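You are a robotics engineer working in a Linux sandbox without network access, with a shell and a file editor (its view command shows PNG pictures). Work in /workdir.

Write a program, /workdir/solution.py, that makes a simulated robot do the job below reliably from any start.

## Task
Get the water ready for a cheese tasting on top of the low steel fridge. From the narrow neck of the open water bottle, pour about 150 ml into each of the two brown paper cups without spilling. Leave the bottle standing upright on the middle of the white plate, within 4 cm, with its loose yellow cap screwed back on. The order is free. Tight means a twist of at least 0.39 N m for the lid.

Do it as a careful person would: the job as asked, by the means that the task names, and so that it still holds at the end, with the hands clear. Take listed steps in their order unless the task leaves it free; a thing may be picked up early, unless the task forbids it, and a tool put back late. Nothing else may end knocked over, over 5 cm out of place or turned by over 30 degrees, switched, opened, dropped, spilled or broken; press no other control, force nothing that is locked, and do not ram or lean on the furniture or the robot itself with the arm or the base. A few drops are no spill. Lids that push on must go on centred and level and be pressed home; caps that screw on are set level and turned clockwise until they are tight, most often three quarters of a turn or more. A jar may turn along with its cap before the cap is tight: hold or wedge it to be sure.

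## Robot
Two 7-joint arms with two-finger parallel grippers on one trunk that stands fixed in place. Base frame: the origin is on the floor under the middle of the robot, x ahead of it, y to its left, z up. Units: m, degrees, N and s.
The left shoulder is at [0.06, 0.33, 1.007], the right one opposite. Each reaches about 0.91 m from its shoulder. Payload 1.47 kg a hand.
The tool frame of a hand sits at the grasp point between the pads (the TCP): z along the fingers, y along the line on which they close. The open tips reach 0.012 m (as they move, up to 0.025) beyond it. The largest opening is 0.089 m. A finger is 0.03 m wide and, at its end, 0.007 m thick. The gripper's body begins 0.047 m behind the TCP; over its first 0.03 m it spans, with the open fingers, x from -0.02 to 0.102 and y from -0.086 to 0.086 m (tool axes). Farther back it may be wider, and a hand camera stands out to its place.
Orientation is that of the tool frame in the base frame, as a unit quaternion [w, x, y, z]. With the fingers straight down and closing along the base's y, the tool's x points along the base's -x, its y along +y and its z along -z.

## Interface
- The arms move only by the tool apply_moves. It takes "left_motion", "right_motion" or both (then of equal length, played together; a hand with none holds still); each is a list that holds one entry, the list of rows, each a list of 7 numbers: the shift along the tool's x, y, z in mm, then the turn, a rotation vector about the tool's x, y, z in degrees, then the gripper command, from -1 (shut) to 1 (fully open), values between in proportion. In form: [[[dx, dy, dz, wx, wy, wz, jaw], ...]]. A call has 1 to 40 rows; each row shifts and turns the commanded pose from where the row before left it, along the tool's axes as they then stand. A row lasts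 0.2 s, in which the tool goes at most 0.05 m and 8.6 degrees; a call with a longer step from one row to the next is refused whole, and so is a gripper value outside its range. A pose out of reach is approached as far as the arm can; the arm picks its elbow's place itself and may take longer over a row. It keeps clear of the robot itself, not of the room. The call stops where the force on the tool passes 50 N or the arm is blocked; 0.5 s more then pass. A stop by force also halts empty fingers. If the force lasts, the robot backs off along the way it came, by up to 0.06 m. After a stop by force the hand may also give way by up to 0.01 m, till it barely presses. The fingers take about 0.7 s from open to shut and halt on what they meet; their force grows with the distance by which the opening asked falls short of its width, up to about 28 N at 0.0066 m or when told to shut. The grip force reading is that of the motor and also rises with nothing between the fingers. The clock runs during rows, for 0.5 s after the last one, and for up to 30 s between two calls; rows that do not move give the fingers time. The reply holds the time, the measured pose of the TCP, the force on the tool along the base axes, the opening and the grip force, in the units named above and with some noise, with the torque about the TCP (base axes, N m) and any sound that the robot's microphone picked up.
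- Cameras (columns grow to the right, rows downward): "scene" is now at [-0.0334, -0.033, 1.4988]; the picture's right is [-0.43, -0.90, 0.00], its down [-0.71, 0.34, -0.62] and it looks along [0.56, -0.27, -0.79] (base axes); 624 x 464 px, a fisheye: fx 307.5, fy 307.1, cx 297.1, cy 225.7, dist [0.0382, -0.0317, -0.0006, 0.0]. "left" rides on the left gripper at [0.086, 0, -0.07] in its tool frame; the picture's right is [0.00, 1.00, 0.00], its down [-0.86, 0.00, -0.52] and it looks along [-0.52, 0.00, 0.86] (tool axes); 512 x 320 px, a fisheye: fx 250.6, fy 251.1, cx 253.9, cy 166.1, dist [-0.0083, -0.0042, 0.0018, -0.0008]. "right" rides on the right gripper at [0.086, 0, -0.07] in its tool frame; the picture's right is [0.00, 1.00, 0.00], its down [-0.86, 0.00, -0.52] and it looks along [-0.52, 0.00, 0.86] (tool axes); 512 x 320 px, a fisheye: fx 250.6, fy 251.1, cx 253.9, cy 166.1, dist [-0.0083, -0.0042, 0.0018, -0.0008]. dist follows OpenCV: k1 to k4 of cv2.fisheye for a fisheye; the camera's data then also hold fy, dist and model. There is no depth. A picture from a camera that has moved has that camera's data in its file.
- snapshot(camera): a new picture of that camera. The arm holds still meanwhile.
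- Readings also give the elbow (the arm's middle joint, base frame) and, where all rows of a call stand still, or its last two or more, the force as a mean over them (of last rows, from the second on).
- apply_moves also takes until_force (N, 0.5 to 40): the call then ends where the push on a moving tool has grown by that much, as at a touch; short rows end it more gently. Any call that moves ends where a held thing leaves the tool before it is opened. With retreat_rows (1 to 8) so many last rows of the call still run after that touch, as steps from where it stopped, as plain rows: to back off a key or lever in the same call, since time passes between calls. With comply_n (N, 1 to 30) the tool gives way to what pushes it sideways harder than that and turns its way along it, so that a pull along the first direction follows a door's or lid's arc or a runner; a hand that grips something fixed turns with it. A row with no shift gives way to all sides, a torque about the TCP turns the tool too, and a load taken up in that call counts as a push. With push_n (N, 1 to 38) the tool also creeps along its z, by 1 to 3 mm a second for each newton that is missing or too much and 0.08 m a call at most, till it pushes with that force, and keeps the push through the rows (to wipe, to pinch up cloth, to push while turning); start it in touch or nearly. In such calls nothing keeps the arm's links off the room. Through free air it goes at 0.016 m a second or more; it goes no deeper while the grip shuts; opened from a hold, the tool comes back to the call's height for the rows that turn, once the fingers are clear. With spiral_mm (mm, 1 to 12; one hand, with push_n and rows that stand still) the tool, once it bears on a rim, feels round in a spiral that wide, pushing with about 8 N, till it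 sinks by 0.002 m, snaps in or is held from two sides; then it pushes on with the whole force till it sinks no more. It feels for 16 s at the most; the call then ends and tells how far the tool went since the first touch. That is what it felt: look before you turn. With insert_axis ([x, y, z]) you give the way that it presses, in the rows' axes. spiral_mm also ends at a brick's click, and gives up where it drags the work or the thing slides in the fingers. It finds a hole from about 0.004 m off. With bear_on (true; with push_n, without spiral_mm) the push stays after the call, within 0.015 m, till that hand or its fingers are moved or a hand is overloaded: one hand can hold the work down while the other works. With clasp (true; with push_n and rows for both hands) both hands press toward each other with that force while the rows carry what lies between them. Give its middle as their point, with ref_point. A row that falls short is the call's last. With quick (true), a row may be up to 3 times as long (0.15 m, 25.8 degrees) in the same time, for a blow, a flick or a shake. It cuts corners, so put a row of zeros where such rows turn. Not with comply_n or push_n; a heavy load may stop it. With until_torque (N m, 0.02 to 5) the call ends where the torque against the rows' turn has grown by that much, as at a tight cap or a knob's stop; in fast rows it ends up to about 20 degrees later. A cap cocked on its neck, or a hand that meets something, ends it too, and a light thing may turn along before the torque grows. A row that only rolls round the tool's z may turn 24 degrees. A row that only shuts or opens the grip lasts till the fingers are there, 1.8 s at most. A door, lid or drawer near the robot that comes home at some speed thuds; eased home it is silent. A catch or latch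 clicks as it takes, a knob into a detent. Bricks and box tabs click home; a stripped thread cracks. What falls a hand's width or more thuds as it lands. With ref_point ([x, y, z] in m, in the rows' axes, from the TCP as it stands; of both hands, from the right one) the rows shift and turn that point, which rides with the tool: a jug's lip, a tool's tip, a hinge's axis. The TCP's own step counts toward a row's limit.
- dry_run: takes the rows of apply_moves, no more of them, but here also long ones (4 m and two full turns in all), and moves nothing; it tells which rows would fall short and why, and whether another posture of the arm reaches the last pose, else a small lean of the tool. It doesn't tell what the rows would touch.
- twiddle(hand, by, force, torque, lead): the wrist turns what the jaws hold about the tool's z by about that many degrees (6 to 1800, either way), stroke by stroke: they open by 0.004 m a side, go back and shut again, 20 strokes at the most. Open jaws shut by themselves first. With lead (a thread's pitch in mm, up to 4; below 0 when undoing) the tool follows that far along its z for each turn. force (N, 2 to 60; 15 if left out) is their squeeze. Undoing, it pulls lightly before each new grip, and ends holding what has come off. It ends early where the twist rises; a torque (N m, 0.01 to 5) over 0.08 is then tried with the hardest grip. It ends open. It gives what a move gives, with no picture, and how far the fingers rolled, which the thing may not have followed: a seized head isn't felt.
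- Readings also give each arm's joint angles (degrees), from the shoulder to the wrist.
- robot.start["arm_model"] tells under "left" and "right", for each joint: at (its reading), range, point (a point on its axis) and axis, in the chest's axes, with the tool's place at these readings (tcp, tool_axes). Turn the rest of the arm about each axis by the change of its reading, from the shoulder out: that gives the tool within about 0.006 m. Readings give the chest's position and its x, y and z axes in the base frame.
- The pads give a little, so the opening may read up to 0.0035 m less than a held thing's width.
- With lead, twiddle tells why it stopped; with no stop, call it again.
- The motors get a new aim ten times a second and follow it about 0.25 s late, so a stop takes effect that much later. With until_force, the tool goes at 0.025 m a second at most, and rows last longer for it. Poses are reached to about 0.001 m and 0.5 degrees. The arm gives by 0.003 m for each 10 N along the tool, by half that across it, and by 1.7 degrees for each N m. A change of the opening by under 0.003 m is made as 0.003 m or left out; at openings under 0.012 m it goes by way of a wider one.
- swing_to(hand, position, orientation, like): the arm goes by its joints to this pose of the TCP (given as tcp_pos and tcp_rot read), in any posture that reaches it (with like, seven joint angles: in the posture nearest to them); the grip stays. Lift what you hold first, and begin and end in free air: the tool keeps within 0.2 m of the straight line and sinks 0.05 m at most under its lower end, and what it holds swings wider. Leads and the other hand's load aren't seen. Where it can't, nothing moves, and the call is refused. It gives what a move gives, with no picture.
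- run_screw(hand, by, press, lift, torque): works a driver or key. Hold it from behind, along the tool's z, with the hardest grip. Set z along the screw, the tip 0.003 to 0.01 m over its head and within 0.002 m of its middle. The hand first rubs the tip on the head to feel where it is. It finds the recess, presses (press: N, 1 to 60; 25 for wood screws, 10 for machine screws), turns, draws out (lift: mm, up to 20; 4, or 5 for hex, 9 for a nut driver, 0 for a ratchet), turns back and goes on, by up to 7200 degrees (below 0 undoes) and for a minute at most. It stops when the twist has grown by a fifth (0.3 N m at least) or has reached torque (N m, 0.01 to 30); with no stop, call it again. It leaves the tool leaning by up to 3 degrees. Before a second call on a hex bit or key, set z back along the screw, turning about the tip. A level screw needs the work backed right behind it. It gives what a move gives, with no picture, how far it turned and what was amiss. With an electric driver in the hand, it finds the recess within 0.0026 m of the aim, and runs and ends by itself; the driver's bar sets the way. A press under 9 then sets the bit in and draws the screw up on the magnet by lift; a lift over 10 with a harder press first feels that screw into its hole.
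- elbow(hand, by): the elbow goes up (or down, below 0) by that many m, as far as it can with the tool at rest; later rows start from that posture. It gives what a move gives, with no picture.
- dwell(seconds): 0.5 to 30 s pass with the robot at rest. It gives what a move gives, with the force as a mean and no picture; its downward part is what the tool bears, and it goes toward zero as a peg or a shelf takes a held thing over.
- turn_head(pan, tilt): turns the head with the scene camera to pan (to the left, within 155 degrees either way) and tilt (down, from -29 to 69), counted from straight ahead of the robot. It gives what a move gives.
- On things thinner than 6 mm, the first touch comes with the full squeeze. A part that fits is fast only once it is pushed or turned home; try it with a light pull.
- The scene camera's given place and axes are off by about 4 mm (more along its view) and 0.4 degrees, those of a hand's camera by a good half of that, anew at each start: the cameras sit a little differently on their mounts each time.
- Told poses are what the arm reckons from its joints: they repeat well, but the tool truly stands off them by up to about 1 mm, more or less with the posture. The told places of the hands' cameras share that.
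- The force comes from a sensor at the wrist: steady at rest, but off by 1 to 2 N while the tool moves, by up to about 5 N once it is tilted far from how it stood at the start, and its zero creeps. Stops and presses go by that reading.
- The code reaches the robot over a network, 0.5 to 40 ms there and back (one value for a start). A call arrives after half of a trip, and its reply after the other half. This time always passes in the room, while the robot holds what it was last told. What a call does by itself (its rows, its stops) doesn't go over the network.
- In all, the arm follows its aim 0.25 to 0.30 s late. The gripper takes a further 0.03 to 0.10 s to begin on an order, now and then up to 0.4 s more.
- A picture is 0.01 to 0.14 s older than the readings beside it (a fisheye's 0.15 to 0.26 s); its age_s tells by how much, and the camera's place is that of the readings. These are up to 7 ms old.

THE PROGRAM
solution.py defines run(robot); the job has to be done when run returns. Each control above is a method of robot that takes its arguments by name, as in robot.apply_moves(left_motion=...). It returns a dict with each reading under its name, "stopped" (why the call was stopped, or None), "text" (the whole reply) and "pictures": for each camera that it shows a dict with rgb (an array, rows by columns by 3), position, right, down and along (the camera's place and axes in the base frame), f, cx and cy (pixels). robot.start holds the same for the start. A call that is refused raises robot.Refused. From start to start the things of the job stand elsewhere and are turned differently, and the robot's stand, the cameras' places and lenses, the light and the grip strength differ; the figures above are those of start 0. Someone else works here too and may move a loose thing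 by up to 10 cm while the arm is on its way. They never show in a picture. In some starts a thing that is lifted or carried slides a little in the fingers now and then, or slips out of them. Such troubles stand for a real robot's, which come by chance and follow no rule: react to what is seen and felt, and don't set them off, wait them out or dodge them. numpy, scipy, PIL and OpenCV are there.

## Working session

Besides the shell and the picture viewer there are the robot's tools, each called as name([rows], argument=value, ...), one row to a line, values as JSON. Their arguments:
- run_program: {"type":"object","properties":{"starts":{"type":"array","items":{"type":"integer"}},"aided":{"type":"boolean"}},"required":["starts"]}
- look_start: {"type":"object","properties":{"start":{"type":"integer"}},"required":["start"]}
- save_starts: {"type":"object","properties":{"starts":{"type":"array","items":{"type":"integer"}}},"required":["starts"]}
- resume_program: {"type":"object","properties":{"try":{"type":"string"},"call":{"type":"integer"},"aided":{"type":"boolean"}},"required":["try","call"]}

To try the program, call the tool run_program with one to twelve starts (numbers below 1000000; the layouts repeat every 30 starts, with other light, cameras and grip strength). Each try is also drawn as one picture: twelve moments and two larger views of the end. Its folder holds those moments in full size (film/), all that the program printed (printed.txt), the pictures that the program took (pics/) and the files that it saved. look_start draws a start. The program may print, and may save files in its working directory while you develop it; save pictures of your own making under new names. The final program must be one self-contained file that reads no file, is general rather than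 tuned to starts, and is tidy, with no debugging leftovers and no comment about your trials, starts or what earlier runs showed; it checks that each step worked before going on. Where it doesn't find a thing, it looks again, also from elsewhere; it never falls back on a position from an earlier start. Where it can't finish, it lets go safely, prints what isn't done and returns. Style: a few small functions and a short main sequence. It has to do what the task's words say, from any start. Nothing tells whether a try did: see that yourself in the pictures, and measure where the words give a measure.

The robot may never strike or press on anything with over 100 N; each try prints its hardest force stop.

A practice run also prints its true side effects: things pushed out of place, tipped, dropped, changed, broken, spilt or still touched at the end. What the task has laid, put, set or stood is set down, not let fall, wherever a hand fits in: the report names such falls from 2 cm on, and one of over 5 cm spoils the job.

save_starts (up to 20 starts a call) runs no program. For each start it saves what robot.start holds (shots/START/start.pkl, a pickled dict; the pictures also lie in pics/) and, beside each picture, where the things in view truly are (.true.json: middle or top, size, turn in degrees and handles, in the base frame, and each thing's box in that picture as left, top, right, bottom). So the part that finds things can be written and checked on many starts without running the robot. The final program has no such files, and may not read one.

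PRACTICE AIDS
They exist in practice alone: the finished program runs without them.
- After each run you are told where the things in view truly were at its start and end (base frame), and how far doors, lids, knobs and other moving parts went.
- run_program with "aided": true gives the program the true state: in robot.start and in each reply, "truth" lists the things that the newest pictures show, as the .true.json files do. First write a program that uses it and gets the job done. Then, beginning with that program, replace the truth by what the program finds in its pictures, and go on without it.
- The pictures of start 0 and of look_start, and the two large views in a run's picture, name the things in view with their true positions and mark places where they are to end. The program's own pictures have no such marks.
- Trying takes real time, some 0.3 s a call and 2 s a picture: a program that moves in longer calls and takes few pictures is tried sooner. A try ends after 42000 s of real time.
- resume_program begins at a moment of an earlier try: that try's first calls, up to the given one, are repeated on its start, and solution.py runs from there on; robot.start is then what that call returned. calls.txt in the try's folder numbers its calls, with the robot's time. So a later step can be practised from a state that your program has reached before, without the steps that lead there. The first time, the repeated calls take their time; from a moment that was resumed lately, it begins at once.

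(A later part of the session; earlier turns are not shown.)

```bash
cd /workdir && cat src/30_arm.py src/40_plan.py
```

```text
# ---------------------------------------------------------------- arms

class Hand:
    """One arm with its gripper and camera; both hands share one dict of the latest readings."""

    def __init__(self, robot, side, readings):
        self.robot, self.side, self.readings = robot, side, readings
        self.model = {name: np.array(value) for name, value in readings["arm_model"][side].items()}
        self.shoulder = readings["chest position"] + self.model["point"][0]
        self.outward = 1 if side == "left" else -1
        self.opening, self.holds, self.home = WIDE, None, None
        # Where the load was taken, the pitch of the hand at which it is upright, and where the tool has the bottle's ring.
        self.origin, self.pitch, self.ring = None, None, None

    def __getitem__(self, name):
        return self.readings[f"{self.side}_{name}"]

    def call(self, control, **arguments):
        self.readings.update(getattr(self.robot, control)(**arguments))

    @property
    def pose(self):
        return Pose(self["tcp_pos"], Rotation.from_quat(np.roll(self["tcp_rot"], -1)).as_matrix())

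    @property
    def grasp(self):
        """How high on the held bottle the pads are."""
        return RING_H - UP @ axes(0, self.pitch) @ self.ring

    def rows(self, poses, speed):
        """Rows that lead straight from pose to pose and end with one at rest."""
        track = [self.pose]
        for goal in poses:
            metres, degrees = track[-1].gap(goal)
            count = int(max(metres / 0.04, degrees / 8) / speed) + 1
            track += [track[-1].toward(goal, k / count) for k in range(1, count + 1)]
        return [[*(1000 * a.local(b.position)).tolist(), *np.degrees(turn_between(a.axes, b.axes) @ a.axes).tolist(),
                 2 * self.opening / WIDE - 1] for a, b in zip(track, track[1:] + track[-1:])]

    def can_follow(self, poses):
        return "fall short" not in self.robot.dry_run(**{f"{self.side}_motion": [self.rows(poses, np.inf)]})["text"]

    def play(self, rows, **options):
        """Whether the rows ran to their end."""
        for first in range(0, len(rows), 40):
            self.call("apply_moves", **{f"{self.side}_motion": [rows[first:first + 40]]}, **options)
            if self.readings["stopped"]:
                return False
        return True

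    def go(self, *poses, speed=1.0):
        done = self.play(self.rows(poses, speed))
        metres, degrees = self.pose.gap(poses[-1])
        if not done or metres > 0.008 or degrees > 4:
            raise Trouble(f"the {self.side} arm did not get to its place")

    def swing(self, pose, joint_angles):
        """Go to the pose in a posture like that, or else as the posture comes."""
        try:
            self.call("swing_to", hand=self.side, position=pose.position.tolist(), like=joint_angles,
                      orientation=np.roll(Rotation.from_matrix(pose.axes).as_quat(), 1).tolist())
        except self.robot.Refused:
            self.go(pose)

    def feel(self, pose):
        """Creep toward the pose; whether something was touched on the way."""
        return not self.play(self.rows([pose], 0.06), until_force=4)

    def set_down(self, pose):
        """Lower the load till it touches, which should be near that pose."""
        self.go(pose.moved(0.04 * UP), speed=0.5)
        if not self.feel(pose.moved(-0.02 * UP)):
            raise Trouble(f"the {self.holds} does not touch down")

    def grip(self, opening):
        self.opening = opening
        self.play([[0, 0, 0, 0, 0, 0, 2 * opening / WIDE - 1]])

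    def close_on(self, name, width, squeeze):
        before = self.opening
        self.grip(width - squeeze)
        if not self.is_full() or self["grip_width"] > width + 0.004:
            self.grip(before)
            raise Trouble(f"the {self.side} hand missed the {name}")
        self.holds, self.origin = name, self.pose

    def is_full(self):
        return self["grip_width"] > self.opening + 0.002

    def let_go(self):
        self.grip(WIDE if self.holds == "bottle" else CAP_OPENING)
        self.holds = None

    def weight(self):
        self.call("dwell", seconds=1.0)
        return -self["mean force"][2]

    def look(self):
        return View(self.robot.snapshot(camera=self.side)["pictures"][self.side])


# ---------------------------------------------------------------- planning

def skeleton(hand, angles):
    """The tool's poses and each joint's point and axis, for rows of joint angles."""
    model, points, spins = hand.model, [], []
    origin, frame = hand.readings["chest position"], np.tile(np.eye(3), (len(angles), 1, 1))
    for point, spin, angle in zip(model["point"], model["axis"], np.radians(angles - model["at"]).T):
        points.append(origin + frame @ point)
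        spins.append(frame @ spin)
        frame = frame @ turn(np.outer(angle, spin))
        origin = points[-1] - frame @ point
    return Pose(origin + frame @ model["tcp"], frame @ model["tool_axes"].T), np.stack(points, 1), np.stack(spins, 1)


def foresee(hand, angles, ways):
    """Step by step along all ways at once: the joint angles that follow, and how nimble the arm is there (0 if it misses)."""
    angles = np.tile(angles, (len(ways), 1))
    start = skeleton(hand, angles)[0]
    for poses in zip(*ways):
        goal = Pose([pose.position for pose in poses], [pose.axes for pose in poses])
        for share in np.linspace(0, 1, 17)[1:]:
            aim = start.toward(goal, share)
            for _ in range(3):
                tool, points, spins = skeleton(hand, angles)
                miss = np.hstack([aim.position - tool.position, 0.25 * turn_between(tool.axes, aim.axes)])
                effect = np.dstack([np.cross(spins, tool.position[:, None] - points), 0.25 * spins])
                mobility = effect.swapaxes(1, 2) @ effect + 1e-4 * np.eye(6)
                angles = angles + np.degrees(effect @ np.linalg.solve(mobility, miss[..., None]))[..., 0]
            yield angles, np.linalg.eigvalsh(mobility)[:, 0] ** 0.5 * (np.linalg.norm(miss, axis=1) < 0.005)
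        start = goal


def balls(hand, angles, opening, load=()):
    """Centres and radii of balls that enclose the hand, its load and the forearm, for rows of joint angles."""
    tool, points, spins = skeleton(hand, angles)
    parts = [*((0, opening / 2 + y, z, radius) for y, z, radius in FINGER_BALLS), *HAND_BALLS]
    parts = np.array([*parts, *((x, -y, z, radius) for x, y, z, radius in parts if y), *load])
    forearm, wrist = np.array(FOREARM_BALLS), points[:, 5:6]
    centres = np.hstack([tool.position[:, None] + parts[:, :3] @ tool.axes.swapaxes(1, 2),
                         wrist + forearm[:, :2] @ np.stack([spins[:, 5], hand.outward * spins[:, 4]], 1),
                         (wrist + (tool.position - 0.24 * tool.axes[..., 2])[:, None]) / 2])
    return centres, np.array([*parts[:, 3], *forearm[:, 2], 0.045])


def bottle_balls(hand):
    axis = UP @ axes(0, hand.pitch)
    return [(*(hand.ring + (h - RING_H) * axis), r) for h, r in ((0.025, 0.037), (0.065, 0.034), (0.105, 0.034), (0.145, 0.029))]


def room(job, centres, radii, pillars):
    """The least gap from balls to pillars (x, y, radius, height) and clutter, and from the big balls to the top."""
    xy, height = centres[..., :2], centres[..., 2] - TOP
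    beside = [(np.linalg.norm(xy - (x, y), axis=-1) - radius, top) for x, y, radius, top in (*pillars, MAST)]
    beside += [(job.clutter.query(xy)[0] - 0.004, CLUTTER_H), (np.where(radii > 0.039, job.front - xy[..., 0], 1), 0)]
    return np.min([np.hypot(apart.clip(0), (height - top).clip(0)) - radii for apart, top in beside], axis=(0, 2))


def rate(job, hand, start, ways, pillars, opening, load=()):
    """For each way the least gap to other things, and the least degrees to spare before a limit or a singular posture."""
    low, high = hand.model["range"].T
    low = np.maximum(low, [-180, -180, -180, 20, -180, -180, -180])
    gaps, spares = [], []
    for angles, nimble in foresee(hand, start, ways):
        gaps.append(room(job, *balls(hand, angles, opening, load), pillars))
        spares.append(np.column_stack([angles - low, high - angles, 750 * nimble]).min(1))
    return np.min(gaps, axis=0), np.min(spares, axis=0)


def roomy(gap):
    """What a gap is worth; the first millimetres count the most."""
    return np.interp(gap, (-0.01, 0.015, 0.03), (-0.1, 0.015, 0.03))


def choose(job, hand, options, pillars, opening, load=()):
    """Of options (bonus, poses, label), the poses and label of a roomy one that the arm can follow with ease."""
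    bonuses, ways, labels = zip(*options)
    gaps, spares = rate(job, hand, hand["joint angles"], ways, pillars, opening, load)
    merits = roomy(gaps) + np.interp(spares, (6, 15, 30), (-0.03, 0.01, 0.03)) + bonuses
    for best in [k for k in np.argsort(-merits) if gaps[k] > 0.003 and spares[k] > 6][:25]:
        if hand.can_follow(ways[best]):
            return ways[best], labels[best]
    raise Trouble(f"there is no free way for the {hand.side} arm")


def azimuths(hand, xy, spread, step):
    """Directions for the fingers, each with a small bonus for pointing away from the shoulder."""
    straight = bearing(xy - hand.shoulder[:2])
    return [(straight + off, -0.0002 * abs(off)) for off in range(-spread, spread + 1, step)]


def waiting(hand, pitch):
    """High over the top. Ways with a load start and end here, which keeps the arm in one posture."""
    return Pose([0.53, 0.34 * hand.outward, 1.36], axes(-20 * hand.outward, pitch))


def parked(hand):
    return waiting(hand, hand.pitch) if hand.holds else Pose([0.33, 0.34 * hand.outward, 1.36], axes(-20 * hand.outward, 45))


def side_pose(xy, height, azimuth, pitch, back=0.0):
    return Pose(above(xy, height) - back * heading(azimuth), axes(azimuth, pitch))


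def way_to_bottle(hand, xy, foot, azimuth, pitch, height, offset, first_pitch):
    """Down from above and behind to a grip on the standing bottle, and up again."""
    steps = (0.16, 0.06), (0.08, 0.04), (0.025, 0.012), (0, 0), (CLEAR_H - foot, 0)
    poses = [side_pose(xy, foot + height + up, azimuth, pitch, offset + back) for up, back in steps]
    return [waiting(hand, first_pitch), *poses, waiting(hand, first_pitch)]


def room_to_grip(job, spots, grips):
    """For a bottle on each of the spots (place, height), the widest gap on an easy way of the right hand to it."""
    hand = job.right
    ways = [way_to_bottle(hand, xy, foot, azimuth, *grip)
            for xy, foot in spots for azimuth, _ in azimuths(hand, xy, 72, 6) for grip in grips]
    gaps, spares = rate(job, hand, hand.home, ways, job.pillars("bottle"), WIDE)
    return np.where(spares > 12, gaps, -1).reshape(len(spots), -1).max(1)


def cap_pose(xy, height, azimuth, pitch):
    """The tool with the lowest corner of its fingers beside a cap whose foot is at that height."""
    frame = axes(azimuth, pitch)
    back = np.interp(pitch, (52, 90), (0.002, 0.015))
    return Pose(above(xy, height + 0.002) - frame @ FINGER_CORNER - back * heading(azimuth), frame)


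def way_to_cap(xy, azimuth, pitch):
    return [cap_pose(xy, 0.26, azimuth, pitch).moved([-0.06, 0, 0]), *(cap_pose(xy, h, azimuth, pitch) for h in (0.13, 0.035, 0))]


def tipped(azimuth, pitch, side, tilt):
    """Tool axes that tip the bottle forward, at the angle side to the left of the fingers."""
    return turn(np.radians(tilt) * heading(azimuth + side + 90)) @ axes(azimuth, pitch)


def peering_pose(hand, cup, azimuth, side):
    """The camera looks into the cup, past the neck of a bottle that can't run yet."""
    lean = 45 - hand.pitch, np.copysign(29, side)
    frame = tipped(azimuth, hand.pitch, bearing(lean), np.hypot(*lean))
    return Pose(above(cup, 0.33) - 0.07 * heading(azimuth + np.copysign(40, side)) - frame @ CAMERA, frame)


def pouring_pose(hand, cup, azimuth, side, tilt):
    """The lip of the bottle hangs just over the cup."""
    frame, forward = tipped(azimuth, hand.pitch, side, tilt), heading(azimuth + side)
    sin, cos = np.sin(np.radians(tilt)), np.cos(np.radians(tilt))
    lip = above(cup, max(CUP_H + 0.02, 0.06 + BOTTLE_H * cos + 0.02 * sin)) - 0.016 * forward
    from_ring = (BOTTLE_H - RING_H) * (sin * forward + cos * UP) + MOUTH_R * (cos * forward - sin * UP)
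    return Pose(lip - from_ring - frame @ hand.ring, frame)


def standing_pose(hand, xy, foot, azimuth):
    """The held bottle is upright, with its foot at that place and height."""
    frame = axes(azimuth, hand.pitch)
    return Pose(above(xy, foot + RING_H) - frame @ hand.ring, frame)


def lifted(hand, pose):
    """The hand at that pose or over it, with the bottle upright and its foot above the cups."""
    return side_pose(pose.position, max(pose.position[2] - TOP, hand.grasp + CLEAR_H), pose.azimuth, hand.pitch)
```

```bash
cd /workdir && cat src/50_job.py src/60_steps.py
```

```text
# ---------------------------------------------------------------- knowing where things are

class Job:
    """The hands, the places of the things that stand on the top, and how far the work has come."""

    def __init__(self, robot):
        readings = dict(robot.start)
        self.left, self.right = Hand(robot, "left", readings), Hand(robot, "right", readings)
        self.places, self.front, self.clutter = {}, None, None
        # Millilitres seen in each cup, expected there after the latest pour, and left in the bottle.
        self.served, self.expected, self.in_bottle = dict.fromkeys(CUPS, 0.0), dict.fromkeys(CUPS, 0.0), None
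        # The height of what the bottle stands on, and whether the cap is on its neck and tight.
        self.foot, self.capped, self.tight = 0.0, False, False

    def pillars(self, *but):
        sizes = {"bottle": (BOTTLE_R, BOTTLE_H + 0.015), "cap": (CAP_R, CAP_H), "plate": (PLATE_R, PLATE_H)}
        return [(*xy, *sizes.get(name, (CUP_R, CUP_H))) for name, xy in self.places.items() if name not in but]

    def thirsty(self):
        return [cup for cup in CUPS if self.served[cup] < SERVING - 9]

    def is_on_plate(self):
        return {"bottle", "plate"} <= set(self.places) and np.linalg.norm(self.places["bottle"] - self.places["plate"]) < 0.025

    def undone(self):
        checks = {"cap screwed on": self.tight, "bottle on the plate": self.is_on_plate()}
        return [f"water in the {cup}" for cup in self.thirsty()] + [name for name, done in checks.items() if not done]


def head_view(job):
    return View(job.left.robot.snapshot(camera="scene")["pictures"]["scene"])


def unfold(job):
    """Turn the hand cameras from the trunk to the work."""
    for hand in (job.left, job.right):
        if hand.home is None:
            hand.call("turn_head", pan=0, tilt=45)
            aside = [0.36, 0.28 * hand.outward, 1.27]
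            hand.go(Pose(aside, hand.pose.axes), Pose(aside, axes(-100 * hand.outward, 80)), parked(hand))
            hand.home = hand["joint angles"]


def search(views, score, step, apart_from=()):
    whole_top = grid((0.66, 0.02), 0.56, step)[int(0.2 / step):-int(0.2 / step)]
    return peak(views, score, whole_top, apart_from)


def find_things(job, views):
    """Name to (place, score over the least that counts) for all that should stand on the top."""
    cups = []
    for _ in CUPS:
        rough, quality = search(views, cup_score, 0.01, [xy for xy, _ in cups])
        xy, rim = peak(views, rim_score, grid(rough, 0.03, 0.002))
        cups.append((xy, (quality + rim) / 0.8))
    if set(CUPS) <= set(job.places):
        cups.sort(key=lambda cup: np.subtract(*(np.linalg.norm(cup[0] - job.places[name]) for name in CUPS)))
    found = dict(zip(CUPS, cups))
    for name, score, step, least in (("plate", plate_score, 0.008, 0.5), ("cap", cap_score, 0.005, 0.25),
                                     ("bottle", partial(closed_score if job.capped else bottle_score, foot=job.foot), 0.005, 0.28)):
        if name not in (job.left.holds, job.right.holds) and not (name == "cap" and job.capped):
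            xy, quality = search(views, score, step)
            found[name] = xy, quality / least
    return found


def survey(job):
    """Look over the top from several places, and from further ones while something is missing."""
    for x, z, pitch in ((0.41, 1.27, 28), (0.48, 1.33, 45), (0.36, 1.22, 15)):
        views = []
        for hand in (job.left, job.right):
            stations = [Pose([x, y * hand.outward, z], axes(-80 * y * hand.outward, pitch)) for y in (0.25, 0.1)]
            for pose in [] if hand.holds else [*stations, parked(hand)]:
                hand.go(pose)
                views.append(hand.look())
        views.append(head_view(job))
        found = find_things(job, views)
        missing = [name for name, (_, quality) in found.items() if quality < 1]
        job.places.update({name: xy for name, (xy, quality) in found.items() if quality >= 1})
        if not missing:
            if job.clutter is None:
                job.front = front_edge(views)
                job.clutter = cKDTree(clutter_points(views, job.front, job.pillars()))
            return
    raise Trouble(f"the {' and the '.join(missing)} can't be found")


def locate(views, score, guess, least, name):
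    """The exact place of a thing that should be near the guess."""
    rough, quality = peak(views, score, grid(guess, 0.03, 0.001))
    if quality < least or np.linalg.norm(rough - guess) > 0.02:
        raise Trouble(f"the {name} is not where it was")
    return peak(views, score, grid(rough, 0.0015, 0.0003))[0]


def approach(job, hand, name, poses, score, least):
    """Go through the poses, following the thing by sight; how far from its planned place it is."""
    planned, shift = job.places[name], np.zeros(3)
    for pose in poses:
        hand.go(pose.moved(shift))
        job.places[name] = locate([hand.look()], score, planned, least, name)
        shift = np.append(job.places[name] - planned, 0)
    return shift


def bottle_axes(hand):
    """Forward, left and up of the held bottle; the grip presses it oval."""
    narrow = min(1, (hand["grip_width"] + 0.003) / (2 * BOTTLE_R))
    return hand.pose.axes @ axes(0, hand.pitch).T * [narrow ** -0.6, narrow, 1]


def find_ring(hand, view):
    """Note where the tool has the ring of the held bottle; whether it was seen."""
    frame, ring = bottle_axes(hand), hand.pose.position + hand.pose.axes @ hand.ring
    for reach, step, gap in (((0.021, 0.006, 0.03), 0.0015, 0.001), ((0.003, 0.0012, 0.0012), 0.0003, 0.0005)):
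        offsets = np.stack(np.meshgrid(*(np.arange(-r, r + step / 2, step) for r in reach)), -1)
        ring, quality = peak([view], partial(band_score, frame=frame, gap=gap), ring + offsets @ frame.T)
    if quality > 0.33:
        hand.ring = hand.pose.local(ring)
    return quality > 0.33


def sits_well(hand, view):
    """Keep track of a bottle that slides and swings between the pads; whether the grip is still good."""
    lean = bearing(hand.ring[::2])
    seen = find_ring(hand, view)
    hand.pitch += 0.7 * (lean - bearing(hand.ring[::2]))
    return seen and hand.grasp < SLID_H and hand.pitch < SLID_PITCH


# ---------------------------------------------------------------- moving things

def reach_bottle(job, hand, grips):
    """Bring the open fingers round the standing bottle."""
    xy = job.places["bottle"]
    options = [(bonus - 0.0007 * grip[0], way_to_bottle(hand, xy, job.foot, azimuth, *grip), grip[0])
               for azimuth, bonus in azimuths(hand, xy, 72, 3) for grip in grips]
    (first, *way), hand.pitch = choose(job, hand, options, job.pillars("bottle"), WIDE)
    hand.opening = WIDE
    hand.go(first)
    shift = approach(job, hand, "bottle", way[:2], partial(closed_score if job.capped else ring_score, foot=job.foot), 0.4)
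    hand.go(*(pose.moved(shift) for pose in way[2:4]), speed=0.4)


def grip_bottle(job, hand):
    hand.close_on("bottle", 2 * BOTTLE_R, BOTTLE_SQUEEZE)
    hand.ring = hand.pose.local(above(job.places["bottle"], job.foot + RING_H))
    if not find_ring(hand, hand.look()):
        raise Trouble("the bottle does not sit right in the hand")


def take_bottle(job, hand):
    """Lift the bottle; the first time, weigh its water."""
    reach_bottle(job, hand, LIFTING_GRIPS)
    bare = hand.weight()
    grip_bottle(job, hand)
    hand.go(hand.origin.moved(0.03 * UP), speed=0.3)
    if not sits_well(hand, hand.look()):
        hand.feel(hand.origin)
        raise Trouble("the bottle slid as it was lifted")
    del job.places["bottle"]
    job.in_bottle = job.in_bottle or max((hand.weight() - bare - 0.3) / 0.00981, 2 * SERVING)
    withdraw(job, hand)


def keep_hold(job, hand, view):
    """A bottle that has slid too far is stood down close by, for a new grip."""
    if not sits_well(hand, view):
        hand.go(lifted(hand, hand.pose), speed=0.7)
        stand_bottle(job, hand)
        raise Trouble("the bottle slid in the hand")


def fetch_bottle(job):
    """Into the right hand; where other things are in its way, the left hand brings the bottle out first."""
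    if room_to_grip(job, [(job.places["bottle"], job.foot)], LIFTING_GRIPS)[0] < 0.014:
        take_bottle(job, job.left)
        stand_bottle(job, job.left)
    take_bottle(job, job.right)


def free_spots(job):
    """Places near the front of the top that the left hand can reach from above."""
    spots = [np.array([job.front + x, y]) for x in (0.06, 0.1, 0.14, 0.18) for y in np.arange(-0.08, 0.3, 0.03)]
    return [xy for xy in spots if np.linalg.norm(xy - job.places["plate"]) > PLATE_R + BOTTLE_R + 0.015
            and np.linalg.norm(xy - job.left.shoulder[:2]) < 0.58]


def bottle_spots(job):
    """Where the bottle may stand, as bonus, place and height: the plate, or while it is open wherever it can be gripped."""
    if job.tight:
        return [(0, job.places["plate"], PLATE_FLOOR)]
    spots = [(job.places["plate"], PLATE_FLOOR), *((xy, 0) for xy in free_spots(job))]
    gaps = room_to_grip(job, spots, LIFTING_GRIPS if job.thirsty() else STEADYING_GRIPS)
    return [(roomy(gap) + 0.035 * (foot > 0 and gap > 0.014), xy, foot) for gap, (xy, foot) in zip(gaps, spots)]


def stand_bottle(job, hand):
    haste = 0 if sits_well(hand, hand.look()) else 0.15
    options = [(bonus + extra - haste * np.linalg.norm(xy - hand.pose.position[:2]),
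                [standing_pose(hand, xy, height, azimuth) for height in (CLEAR_H, foot)], (xy, foot, azimuth))
               for bonus, xy, foot in bottle_spots(job) for azimuth, extra in azimuths(hand, xy, 50, 10)]
    (over, _), (xy, foot, azimuth) = choose(job, hand, options, job.pillars("plate"), WIDE, bottle_balls(hand))
    hand.go(over, speed=0.7)
    view = hand.look()
    sits_well(hand, view)
    if foot:
        locate([job.left.look(), job.right.look(), head_view(job)], plate_score, xy, 0.3, "plate")
    hand.set_down(standing_pose(hand, xy, foot, azimuth))
    job.places["bottle"], job.foot = xy, foot
    withdraw(job, hand)


def withdraw(job, hand):
    """Up and out of the way; a bottle that stands is let go, a lifted thing stays in the hand."""
    if hand.holds and (hand.holds in job.places or not hand.is_full()):
        hand.let_go()
    if hand.holds == "bottle":
        hand.play(hand.rows([lifted(hand, hand.pose)], 0.7))
    elif hand.pose.gap(parked(hand))[0] > 0.01:
        away = max(TOP + 0.32 - hand.pose.position[2], 0.05) * UP - 0.05 * heading(hand.pose.azimuth)
        hand.play(hand.rows([hand.pose.moved(0.03 * UP), hand.pose.moved(away)], 0.8))
    park(hand)


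def park(hand):
    """Back to the posture that all ways start from: straight if that leads there, else by the joints."""
    *_, (angles, _) = foresee(hand, hand["joint angles"], [[parked(hand)]])
    if np.abs(angles[0] - hand.home)[::2].max() > (100 if hand.holds else 40) or not hand.can_follow([parked(hand)]):
        hand.swing(parked(hand), hand.home)
    elif hand.pose.gap(parked(hand))[0] > 0.01:
        hand.go(parked(hand), speed=0.7 if hand.holds else 1)


# ---------------------------------------------------------------- pouring

def tilt_for(kept):
    return np.interp(kept, KEPT, TILTS)


def pour(job, name, stance, amount):
    """Tip the bottle at the pace of a thin, even stream till about that much has left it."""
    hand, ready = job.right, tilt_for(job.in_bottle + 20) - 6
    pose_at = partial(pouring_pose, hand, job.places[name], *stance)
    running = tilt_for(job.in_bottle - HEAD - np.arange(0, amount, 0.2 * FLOW))
    hand.go(pose_at(ready), speed=0.6)
    job.in_bottle, job.expected[name] = job.in_bottle - amount, job.served[name] + amount
    hand.go(*map(pose_at, [*np.arange(ready, running[0], 1.2), *running, *(running[-1] - np.arange(2.5, 16, 2.5))]))


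def plan_pour(job, name):
    """The direction of the fingers and the side to which the bottle tips; tipped sideways it can't swing in the pads."""
    hand, cup, options = job.right, job.places[name], []
    tilts = tilt_for(job.in_bottle) - 8, tilt_for(job.in_bottle), tilt_for(job.in_bottle - SERVING - HEAD) + 5
    for azimuth, bonus in azimuths(hand, cup, 80, 5):
        for side in (-85, -70, -55, -40, 40, 55, 70, 85):
            peering = peering_pose(hand, cup, azimuth, side)
            upright = side_pose(peering.position, GRASP_H + CLEAR_H, azimuth, hand.pitch)
            tipping = [pouring_pose(hand, cup, azimuth, side, tilt) for tilt in tilts]
            way = [upright, peering, *tipping, peering, *tipping, peering, upright, parked(hand)]
            options.append((bonus + 0.0006 * abs(side), way, (azimuth, side)))
    return choose(job, hand, options, job.pillars(name), 2 * BOTTLE_R, bottle_balls(hand))


def fill_cup(job, name):
    """Pour in rounds, with a look into the cup after each."""
    hand = job.right
    if not hand.holds:
        fetch_bottle(job)
    (upright, peering, *_), stance = plan_pour(job, name)
    hand.go(upright, peering, speed=0.7)
    for _ in range(8):
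        view = hand.look()
        job.places[name] = locate([view], rim_score, job.places[name], 0.62, name)
        if job.expected[name]:
            job.served[name] = water_in_cup(view, job.places[name], job.expected[name])
        if name not in job.thirsty():
            return hand.go(upright, parked(hand), speed=0.7)
        if not sits_well(hand, view):
            raise Trouble("the bottle has shifted in the hand")
        missing = SERVING - job.served[name]
        pour(job, name, stance, min(missing, 0.5 * missing + 15))
        hand.go(peering, speed=0.6)
    raise Trouble(f"the {name} does not fill")


# ---------------------------------------------------------------- closing

def plan_cap(job, spots, pitches):
    """The way down to a cap at one of the spots; at a pitch near 50 degrees the camera is right above it."""
    options = [(bonus - 0.0006 * abs(pitch - 52), way_to_cap(xy, azimuth, pitch), (xy, pitch))
               for xy in spots for azimuth, bonus in azimuths(job.left, xy, 90, 10) for pitch in pitches]
    return choose(job, job.left, options, job.pillars("cap"), CAP_OPENING)


def take_cap(job):
    hand = job.left
    way, (_, hand.pitch) = plan_cap(job, [job.places["cap"]], (42, 52, 62, 75, 90))
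    hand.opening = CAP_OPENING
    hand.go(way[0])
    shift = approach(job, hand, "cap", way[1:3], outline_score, 0.4)
    hand.feel(way[3].moved(shift))
    hand.close_on("cap", 2 * CAP_R, 0.007)
    del job.places["cap"]
    hand.go(way[1].moved(shift), way[0], parked(hand), speed=0.8)


def put_cap_aside(job):
    hand = job.left
    way, (xy, _) = plan_cap(job, free_spots(job)[::2], [hand.pitch])
    hand.go(*way[:2])
    hand.set_down(way[3])
    job.places["cap"] = xy
    withdraw(job, hand)


def steady_bottle(job):
    """The right hand holds the standing bottle with its camera level with the neck."""
    hand = job.right
    reach_bottle(job, hand, STEADYING_GRIPS)
    grip_bottle(job, hand, 0.015)


def cap_height(job):
    """What the right camera sees of the cap: the height of its edge above the ring."""
    hand = job.right
    return cap_lift(hand.look(), bottle_axes(hand), hand.pose.position + hand.pose.axes @ hand.ring)


def right_arm_pillars(job):
    (centres,), radii = balls(job.right, np.array([job.right["joint angles"]]), 2 * BOTTLE_R)
    return [(x, y, radius, z - TOP + radius) for (x, y, z), radius in zip(centres, radii)]


def seat_cap(job):
    """Line the cap up with the neck in one picture, and set it on."""
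    hand, xy, mouth = job.left, job.places["bottle"], job.foot + BOTTLE_H
    options = [(bonus, [cap_pose(xy - 0.052 * heading(azimuth)[:2], mouth + 0.045, azimuth, hand.pitch),
                        cap_pose(xy, mouth + 0.006, azimuth, hand.pitch)], None)
               for azimuth, bonus in azimuths(hand, xy, 70, 10)]
    (aside, over), _ = choose(job, hand, options, job.pillars("bottle") + right_arm_pillars(job), CAP_OPENING)
    for _ in range(3):
        hand.go(aside, speed=0.7)
        view = hand.look()
        job.places["bottle"] = locate([view], partial(neck_score, foot=job.foot, frame=bottle_axes(job.right)), xy, 0.2, "neck")
        cap = locate([view], partial(outline_score, foot=mouth + 0.045), xy + (aside.position - over.position)[:2], 0.4, "cap")
        lined_up = Pose([*(hand.pose.position[:2] + job.places["bottle"] - cap), over.position[2]], over.axes)
        hand.go(lined_up.moved(0.012 * UP), lined_up, speed=0.4)
        hand.feel(lined_up.moved(-0.025 * UP))
        if cap_height(job) > SEATED:
            hand.play(hand.rows([hand.pose], 1), push_n=8, spiral_mm=5, insert_axis=(-UP @ hand.pose.axes).tolist())
        job.capped = cap_height(job) < SEATED
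        if job.capped:
            return hand.let_go()
        hand.go(lined_up.moved(0.012 * UP), speed=0.4)
    raise Trouble("the cap does not go on the neck")


def screw_cap(job):
    """Turn the cap from above till it resists; it is tight if it has also come down to the ring."""
    hand, xy, mouth = job.left, job.places["bottle"], job.foot + BOTTLE_H
    over, hand.opening = side_pose(xy, mouth + 0.055, job.right.pose.azimuth, 90), CAP_OPENING
    hand.go(hand.pose.moved(0.04 * UP), over, speed=0.7)
    hand.go(over.moved(-0.04 * UP), speed=0.3)
    hand.call("twiddle", hand=hand.side, by=720, force=15, torque=0.5, lead=3)
    resisted = "torque" in str(hand.readings["stopped"])
    hand.go(hand.pose.moved(0.04 * UP), over)
    height = cap_height(job)
    job.capped, job.tight = height < SEATED, resisted and height < TIGHT
    if not job.tight:
        raise Trouble("the cap is not tight")


# ---------------------------------------------------------------- the job

def put_down(job):
    """Set down what an unfinished step has left in the hands, so that the step starts with a new grip."""
    if job.right.holds and job.thirsty():
        stand_bottle(job, job.right)
    if job.left.holds == "bottle":
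        stand_bottle(job, job.left)
    if job.left.holds == "cap":
        put_cap_aside(job)


def close_bottle(job):
    if not job.capped:
        take_cap(job)
    if job.right.holds:
        stand_bottle(job, job.right)
    steady_bottle(job)
    if not job.capped:
        seat_cap(job)
    screw_cap(job)


def work(job):
    for name in job.thirsty():
        fill_cup(job, name)
    if not job.tight:
        close_bottle(job)
    elif not job.is_on_plate():
        take_bottle(job, job.left)
        stand_bottle(job, job.left)


def give_up(job):
    """Put what is still held back where it was taken, and clear the hands."""
    for hand in (job.left, job.right):
        with suppress(Trouble, hand.robot.Refused):
            withdraw(job, hand)
            if hand.holds:
                hand.go(hand.origin.moved(0.25 * UP), speed=0.7)
                hand.set_down(hand.origin)
                hand.let_go()
                withdraw(job, hand)
    print("Not done:", ", ".join(job.undone()))


def run(robot):
    job = Job(robot)
    for _ in range(10):
        try:
            unfold(job)
            withdraw(job, job.left)
            withdraw(job, job.right)
            survey(job)
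            if not job.undone():
                return print("Done.")
            put_down(job)
            work(job)
        except (Trouble, robot.Refused) as trouble:
            print(f"Starting afresh: {trouble}.")
    give_up(job)
```

```bash
cd /workdir && cat dev/ed.py dev/build.sh dev/trace.py dev/fake.py dev/x1.py dev/lg.sh dev/show.py; ls runs dev; nproc
```

```text
def sub(f,a,b):
    s=open(f).read(); assert s.count(a)==1,(f,a,s.count(a)); open(f,'w').write(s.replace(a,b))
def between(f,a,b,new):
    s=open(f).read(); i=s.index(a); j=s.index(b,i) if b else len(s); open(f,'w').write(s[:i]+new+s[j:])
B,S,A,P,J,T=('/workdir/src/'+n+'.py' for n in ('10_base','20_sight','30_arm','40_plan','50_job','60_steps'))
#!/bin/bash
# build.sh [dev]  -> solution.py
cd /workdir
if [ "$1" = dev ]; then shift; cat src/*.py dev/trace.py "$@" > solution.py; else cat src/*.py > solution.py; fi
python3 -m py_compile solution.py


import time, pickle, sys, traceback
KNOWN = {}
np.set_printoptions(precision=4, suppress=True, linewidth=250)
LOG = open('log.txt', 'w'); SPY = None; VIEWS = []; STATE = []
def log(*a):
    print(f"[{SPY.n} {SPY.last['clock']:.0f}s]", *a, file=LOG, flush=True)
class Spy:
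    def __init__(s, robot):
        s.r = robot; s.start = robot.start; s.Refused = robot.Refused; s.note(robot.start); s.n = 0; s.last = dict(robot.start); s.t0 = time.time()
    def note(s, r):
        for n in set(t['name'] for t in r.get('truth', [])): KNOWN[n] = [t for t in r['truth'] if t['name'] == n]
    def __getattr__(s, name):
        def f(**kw):
            try: r = getattr(s.r, name)(**kw)
            except s.Refused as e:
                log(name, 'REFUSED', str(e)[:300]); raise
            s.note(r); s.n += 1; s.last.update(r)
            if name == 'dry_run':
                if 'fall short' in r['text']: log('dry', r['text'][:200])
            elif name == 'snapshot':
                VIEWS.append((s.n, kw['camera'], {k: v for k, v in s.last.items() if k not in ('pictures', 'text', 'arm_model')}, r['pictures'][kw['camera']], sys._getframe(2).f_code.co_name))
            else:
                ex = [l for l in r['text'].split('\n') if l and not l.startswith(('left_', 'right_', 'chest', 'head', 'clock', 'left joints', 'right joints'))]
                if ex or r.get('stopped') or name == 'swing_to': log(name, ex)
            return r
        return f
def tr(name):
    return [(t['centre'], t.get('tilt'), t.get('yaw')) for t in KNOWN.get(name, [])]
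def traced(name, show, owner=None):
    inner = getattr(owner, name) if owner else globals()[name]
    def f(*a, **k):
        try: r = inner(*a, **k)
        except Exception as e:
            log(name, 'RAISED', repr(e)); raise
        if show: log(name, *show(r, *a))
        return r
    if owner: setattr(owner, name, f)
    else: globals()[name] = f
def hs(h): return (h.side, h['tcp_pos'], 'F', h['contact_force'], 'w', h['grip_width'], h['finger_force'], 'q', np.round(h['joint angles']))
def hook_locate():
    global locate
    inner = locate
    def locate(views, score, guess, least, name):
        r, q = peak(views, score, grid(guess, 0.03, 0.0015))
        log('locate', name, r, round(float(q), 2), 'guess', guess, tr({'cap': 'lid', 'plate': 'tasting plate', 'bottle': 'water bottle', 'neck': 'water bottle'}.get(name, 'paper cup')))
        return inner(views, score, guess, least, name)
hook_locate()
def hook_go():
    inner = Hand.go
    def go(self, *poses, speed=1.0):
        try: inner(self, *poses, speed=speed)
        except Trouble:
            log('GO FAILED', sys._getframe(1).f_code.co_name, np.round(self.pose.gap(poses[-1]), 3), poses[-1].position, *hs(self)); raise
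    Hand.go = go
hook_go()
def show_choice(r, job, hand, options, pillars, opening, load=()):
    g, s = rate(job, hand, hand['joint angles'], [r[0]], pillars, opening, load)
    return [hand.side, r[1], 'az', round(bearing(r[0][-1].axes[:, 1]) + 90), 'gap', round(g[0] * 1000), 'spare', round(s[0]), 'from', np.round(hand['joint angles'])]
def state(job):
    STATE.append((SPY.n, {k: (dict(v) if isinstance(v, dict) else v) for k, v in vars(job).items() if k not in ('left', 'right')},
                  {h.side: {k: (vars(v) if isinstance(v, Pose) else v) for k, v in vars(h).items() if k not in ('robot', 'readings')} for h in (job.left, job.right)}))
    return []
traced('find_things', lambda r, *a: [{k: (v[0].round(3).tolist(), round(float(v[1]), 2)) for k, v in r.items()}])
traced('survey', lambda r, job: ['front', round(job.front, 3), 'clutter', job.clutter.n, *state(job)])
traced('choose', show_choice)
def show_ring(r, hand, view, swing=0):
    ref = (RING_H - GRASP_H) * UP @ axes(0, hand.pitch) if hand.ring is None else hand.ring
    return [hand.side, 'first' if hand.ring is None else 'moved', ((r[0] - ref) @ axes(0, hand.pitch).T * 1000).round(1), 'q', round(float(r[1]), 2), 'swing', swing, 'w', hand['grip_width'], tr('water bottle')]
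traced('ring_in_hand', show_ring)
traced('follow_swing', lambda r, hand, view: ['pitch', hand.pitch])
traced('room_to_grip', lambda r, job, spots, grips: [(r * 1000).round()])
traced('park', lambda r, hand: [hand.side, np.round(hand['joint angles'])])
traced('water_in_cup', lambda r, view, xy, e: [round(r), 'expected', round(e)])
traced('pour', lambda r, job, name, stance, amount: [round(amount), 'left', round(job.in_bottle)])
traced('take_bottle', lambda r, job, hand: [round(job.in_bottle), 'WEIGHT ml', round(hand.weight() / 0.00981), *hs(hand), *state(job)])
traced('fill_cup', lambda r, job, name: ['WEIGHT ml', round(job.right.weight() / 0.00981), 'served', round(job.served[name]), *state(job)])
traced('take_cap', lambda r, job: [tr('lid'), *state(job)])
traced('stand_bottle', lambda r, job, hand: [tr('water bottle'), *state(job)])
traced('steady_bottle', lambda r, job: state(job))
traced('seat_cap', lambda r, job: state(job))
traced('close_on', lambda r, hand, *a: hs(hand), Hand)
traced('let_go', lambda r, hand: [*hs(hand), tr('lid'), tr('water bottle')], Hand)
traced('feel', lambda r, hand, pose: [r, *hs(hand)], Hand)
traced('swing', lambda r, hand, *a: hs(hand), Hand)
traced('cap_height', lambda r, job: [round(r * 1000, 1), tr('lid')])
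traced('screw_cap', lambda r, job: [tr('lid'), tr('water bottle'), *state(job)])
_run = run
def run(robot):
    global SPY
    SPY = Spy(robot)
    try: _run(SPY)
    except Exception:
        log(traceback.format_exc()); raise
    finally:
        log('end real', round(time.time() - SPY.t0)); pickle.dump(VIEWS, open('views.pkl', 'wb')); pickle.dump(STATE, open('state.pkl', 'wb'))
import sys; sys.path.insert(0,'dev')
from data import *
from lib0 import Arm,quat2mat,mat2quat
exec(src('10','20','30','40','50','60'))
np.set_printoptions(precision=3,suppress=True,linewidth=200)
from tik import follow
np.set_printoptions(precision=3,suppress=True,linewidth=200)
import os; HUBX,HUBZ=map(float,os.environ.get('HUB','0.55,1.36').split(','))
LAY=pickle.load(open('dev/layouts.pkl','rb'))
class Fake:
    class Refused(Exception): pass
    def __init__(s,n):
        s.start={k:v for k,v in pickle.load(open(f'shots/{n}/start.pkl','rb')).items() if k!='pictures'}; s.A={h:Arm(s.start,h) for h in ('left','right')}
        s.q={h:np.radians(s.start[h+'_joint angles']) for h in s.A}; s.w={h:0.089 for h in s.A}; s.t=0; s.F=0
    def out(s,stopped=None):
        r={'stopped':stopped,'right_mean force':[0,0,s.F],'left_mean force':[0,0,0]}
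        for h in s.A:
            p,R,_,_=s.A[h].fk(s.q[h]); r.update({h+'_tcp_pos':list(p),h+'_tcp_rot':mat2quat(R),h+'_joint angles':list(np.degrees(s.q[h])),h+'_grip_width':s.w[h]+0.004*(s.w[h]<0.0501)})
        return r
    def apply_moves(s,left_motion=None,right_motion=None,**k):
        h='left' if left_motion else 'right'; rows=(left_motion or right_motion)[0]; p,R,_,_=s.A[h].fk(s.q[h]); P=[]
        assert len(rows)<=40
        if 'until_force' in k: rows=rows[:max(1,len(rows)//2)]
        for r in rows:
            assert np.linalg.norm(r[:3])<=50 and np.linalg.norm(r[3:6])<=8.6 and -1<=r[6]<=1
            p=p+R@r[:3]/1000; R=R@turn(np.radians(r[3:6])); P.append(Pose(p,R))
        s.q[h]=follow(s.A[h],s.q[h],P); s.w[h]=(rows[-1][6]+1)/2*WIDE; s.t+=0.2*len(rows)+0.5
        return s.out('force' if 'until_force' in k else None)
    def dry_run(s,left_motion=None,right_motion=None):
        h='left' if left_motion else 'right'; q=s.q[h]; p,R,_,_=s.A[h].fk(q)
        for r in (left_motion or right_motion)[0]:
            p=p+R@r[:3]/1000; R=R@turn(np.radians(r[3:6])); q=follow(s.A[h],q,[Pose(p,R)]); m,d=Pose(*s.A[h].fk(q)[:2]).gap(Pose(p,R))
            if m>0.004 or d>2: OUT.append('(dry)'); return {'text':'fall short'}
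        return {'text':'ok'}
    def dwell(s,seconds): s.F=-3.95 if s.w['right']<0.06 else 0; return s.out()
    def swing_to(s,hand,position,orientation,like):
        q,ok=s.A[hand].ik(np.array(position),quat2mat(orientation),np.radians(like)); OUT.append(hand[0]+'sw%d'%np.abs(np.degrees(q-s.q[hand])).max()); s.q[hand]=q; s.t+=3; return s.out()
    def turn_head(s,**k): return s.out()
    def twiddle(s,**k): s.w['left']=0.046; return s.out('torque')
Hand.look=lambda s:None
head_view=lambda job:None
def find_things(job,views):
    P=job.places; f={'first cup':L['cups'][ORDER],'second cup':L['cups'][1-ORDER],'plate':L['plate'],'cap':L['cap'],'bottle':P.get('bottle',L['bottle'])}
    if job.capped or job.left.holds=='cap': del f['cap']
    if job.right.holds or job.left.holds=='bottle': del f['bottle']
    return {k:(v,2) for k,v in f.items()}
front_edge=lambda v:L['front']
clutter_points=lambda *a:L['clutter']
locate=lambda views,score,guess,least,name:guess
ring_in_hand=lambda hand,view,swing=0:((RING_H-GRASP_H)*UP@axes(0,hand.pitch),1)
water_in_cup=lambda view,xy,e:e
cap_height=lambda job:0.005
_choose=choose; OUT=[]
def choose(job,hand,options,pillars,opening,load=()):
    t=time.time(); who=sys._getframe(1).f_code.co_name.split('_')
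    try: way,label=_choose(job,hand,options,pillars,opening,load)
    except Trouble:
        g,sp=rate(job,hand,hand['joint angles'],[o[1] for o in options],pillars,opening,load); OUT.append(f'{who} FAIL gap {g[sp>4].max(initial=-1):.3f} spare {sp[g>0].max(initial=-99):.0f}'); raise
    g,sp=rate(job,hand,hand['joint angles'],[way],pillars,opening,load)
    lab=('plate' if label[1] else np.round(label[0],2)) if who[0]=='stand' else label[1] if who[-1]=='cap' and who[0]=='plan' else '' if label is None else np.round(label).astype(int)
    OUT.append(('L' if hand.side=='left' and who[0] in('reach','stand') else '')+f'{who[-1][:4] if who[0]=="plan" else who[0]}{lab}:{g[0]*1000:.0f}/{sp[0]:.0f}'+('!' if g[0]<0.012 or sp[0]<12 else '')); TT.append(time.time()-t)
    return way,label
if __name__=='__main__':
  ORDER=int(sys.argv[1])
  for n in list(map(int,sys.argv[2:])) or range(30):
    L=LAY[n]; F=Fake(n); OUT=[]; TT=[0]; print_=print; print=lambda *a:OUT.append(' '.join(a))
    try: run(F)
    except SystemExit: pass
    print=print_; print(n,' '.join(OUT),f'{F.t:.0f}s {max(TT):.1f}',flush=True)
def _run(robot):
    job = Job(robot); unfold(job); survey(job); hand = job.right
    global LIFTING_GRIPS
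    if job.places['bottle'][0] < 0.6:
        reach_bottle(job, hand, ((10, 0, 10),)); base = hand.pose; bare = hand.weight()
        for h in (0.108, 0.128, 0.140, 0.150, 0.160, 0.170):
            p = base.moved((h - GRASP_H) * UP); hand.go(p, speed=0.4); out = []
            for o in (0.054, 0.036):
                hand.grip(o); out += [hand['grip_width'], hand['finger_force']]
            hand.play(hand.rows([p.moved(0.012 * UP)], 0.3)); w = hand.weight() - bare; hand.look()
            log('HEIGHT', h, out, 'weight', round(w, 2), hand['grip_width'], hand['finger_force'], tr('water bottle'))
            hand.play(hand.rows([p.moved(0.001 * UP)], 0.3)); hand.grip(0.075)
        hand.grip(WIDE); withdraw(job, hand)
        return
    reach_bottle(job, hand, ((17, 0.003, 17),)); hand.go(hand.pose.moved(-0.012 * UP), speed=0.4)
    hand.close_on('bottle', 0.064, 0.026); sits_well(hand, hand.look()); del job.places['bottle']; job.in_bottle = 400
    hand.go(hand.origin.moved(0.02 * UP), speed=0.3); sits_well(hand, hand.look())
    withdraw(job, hand); sits_well(hand, hand.look())
    for name in CUPS:
        (upright, peering, *_), stance = plan_pour(job, name)
        for pose in (upright, peering, upright, parked(hand)):
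            hand.go(pose, speed=0.7); sits_well(hand, hand.look())
    hand.go(lifted(hand, hand.origin), speed=0.7); sits_well(hand, hand.look())
    hand.go(hand.origin.moved(0.06 * UP), speed=0.5); hand.feel(hand.origin.moved(-0.02 * UP)); hand.let_go(); withdraw(job, hand)
#!/bin/bash
# lg.sh run [regex]
sed -E 's/np.float64\(([-0-9.e]+)\)/\1/g; s/([0-9]\.[0-9]{4})[0-9]+/\1/g' /workdir/runs/$1/log.txt | grep -E "${2:-.}" | cut -c1-${3:-230}
import sys,pickle,numpy as np
from PIL import Image,ImageDraw
def show(specs,out,cols=3,scale=1.0):
    ims=[]
    for run,calls in specs:
        V=pickle.load(open(f'/workdir/runs/{run}/views.pkl','rb'))
        for v in V:
            if v[0] in calls or (len(v)>4 and v[4] in calls):
                im=Image.fromarray(v[3]['rgb']).resize((int(512*scale),int(320*scale))); ImageDraw.Draw(im).text((4,4),f'{run} {v[0]} {v[1]} {v[4] if len(v)>4 else ""}',fill=(255,0,0)); ims.append(im)
    w,h=ims[0].size; S=Image.new('RGB',(w*cols,h*((len(ims)+cols-1)//cols)))
    for i,im in enumerate(ims): S.paste(im,(i%cols*w,i//cols*h))
    S.save(out)
if __name__=='__main__':
    a=sys.argv[1:]; cols=int(a[0]); scale=float(a[1])
    show([(x.split(':')[0],[int(c) if c.isdigit() else c for c in x.split(':')[1].split(',')]) for x in a[2:]],'/workdir/view/a.png',cols,scale)
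dev:
build.sh
cam.py
caps.py
data.py
dbg.py
e1.py
e2.py
e3.py
e4.py
e5.py
e6.py
e7.py
ed.py
f2.py
f3.py
fake.py
fitlev.py
fitlev2.py
layouts.pkl
lg.sh
lib0.py
mk.sh
ringdata.py
scenes.pkl
sheet.py
show.py
t1.py
tb.py
tc.py
tc2.py
tclose.py
tik.py
tlinks.py
top.py
tp.py
tplan.py
tprof.py
tq.py
trace.py
tring.py
tring2.py
tw.py
tw2.py
tw3.py
tw4.py
tw5.py
x1.py

runs:
003_start1
004_start1
005_start1
006_start1
007_start4
008_start4
009_start30
009_start31
009_start32
009_start35
009_start37
009_start41
009_start42
009_start43
009_start50
009_start51
009_start57
009_start59
010_start4
011_start4
012_start0
012_start1
012_start13
012_start15
012_start2
012_start20
012_start21
012_start23
012_start29
012_start3
012_start7
012_start8
013_start0
013_start23
013_start4
013_start7
014_start11
014_start2
014_start20
014_start22
014_start23
014_start7
015_start0
016_start11
016_start20
016_start61
016_start62
016_start63
016_start68
016_start7
016_start70
016_start72
016_start77
016_start81
016_start89
017_start61
017_start7
017_start81
2
```

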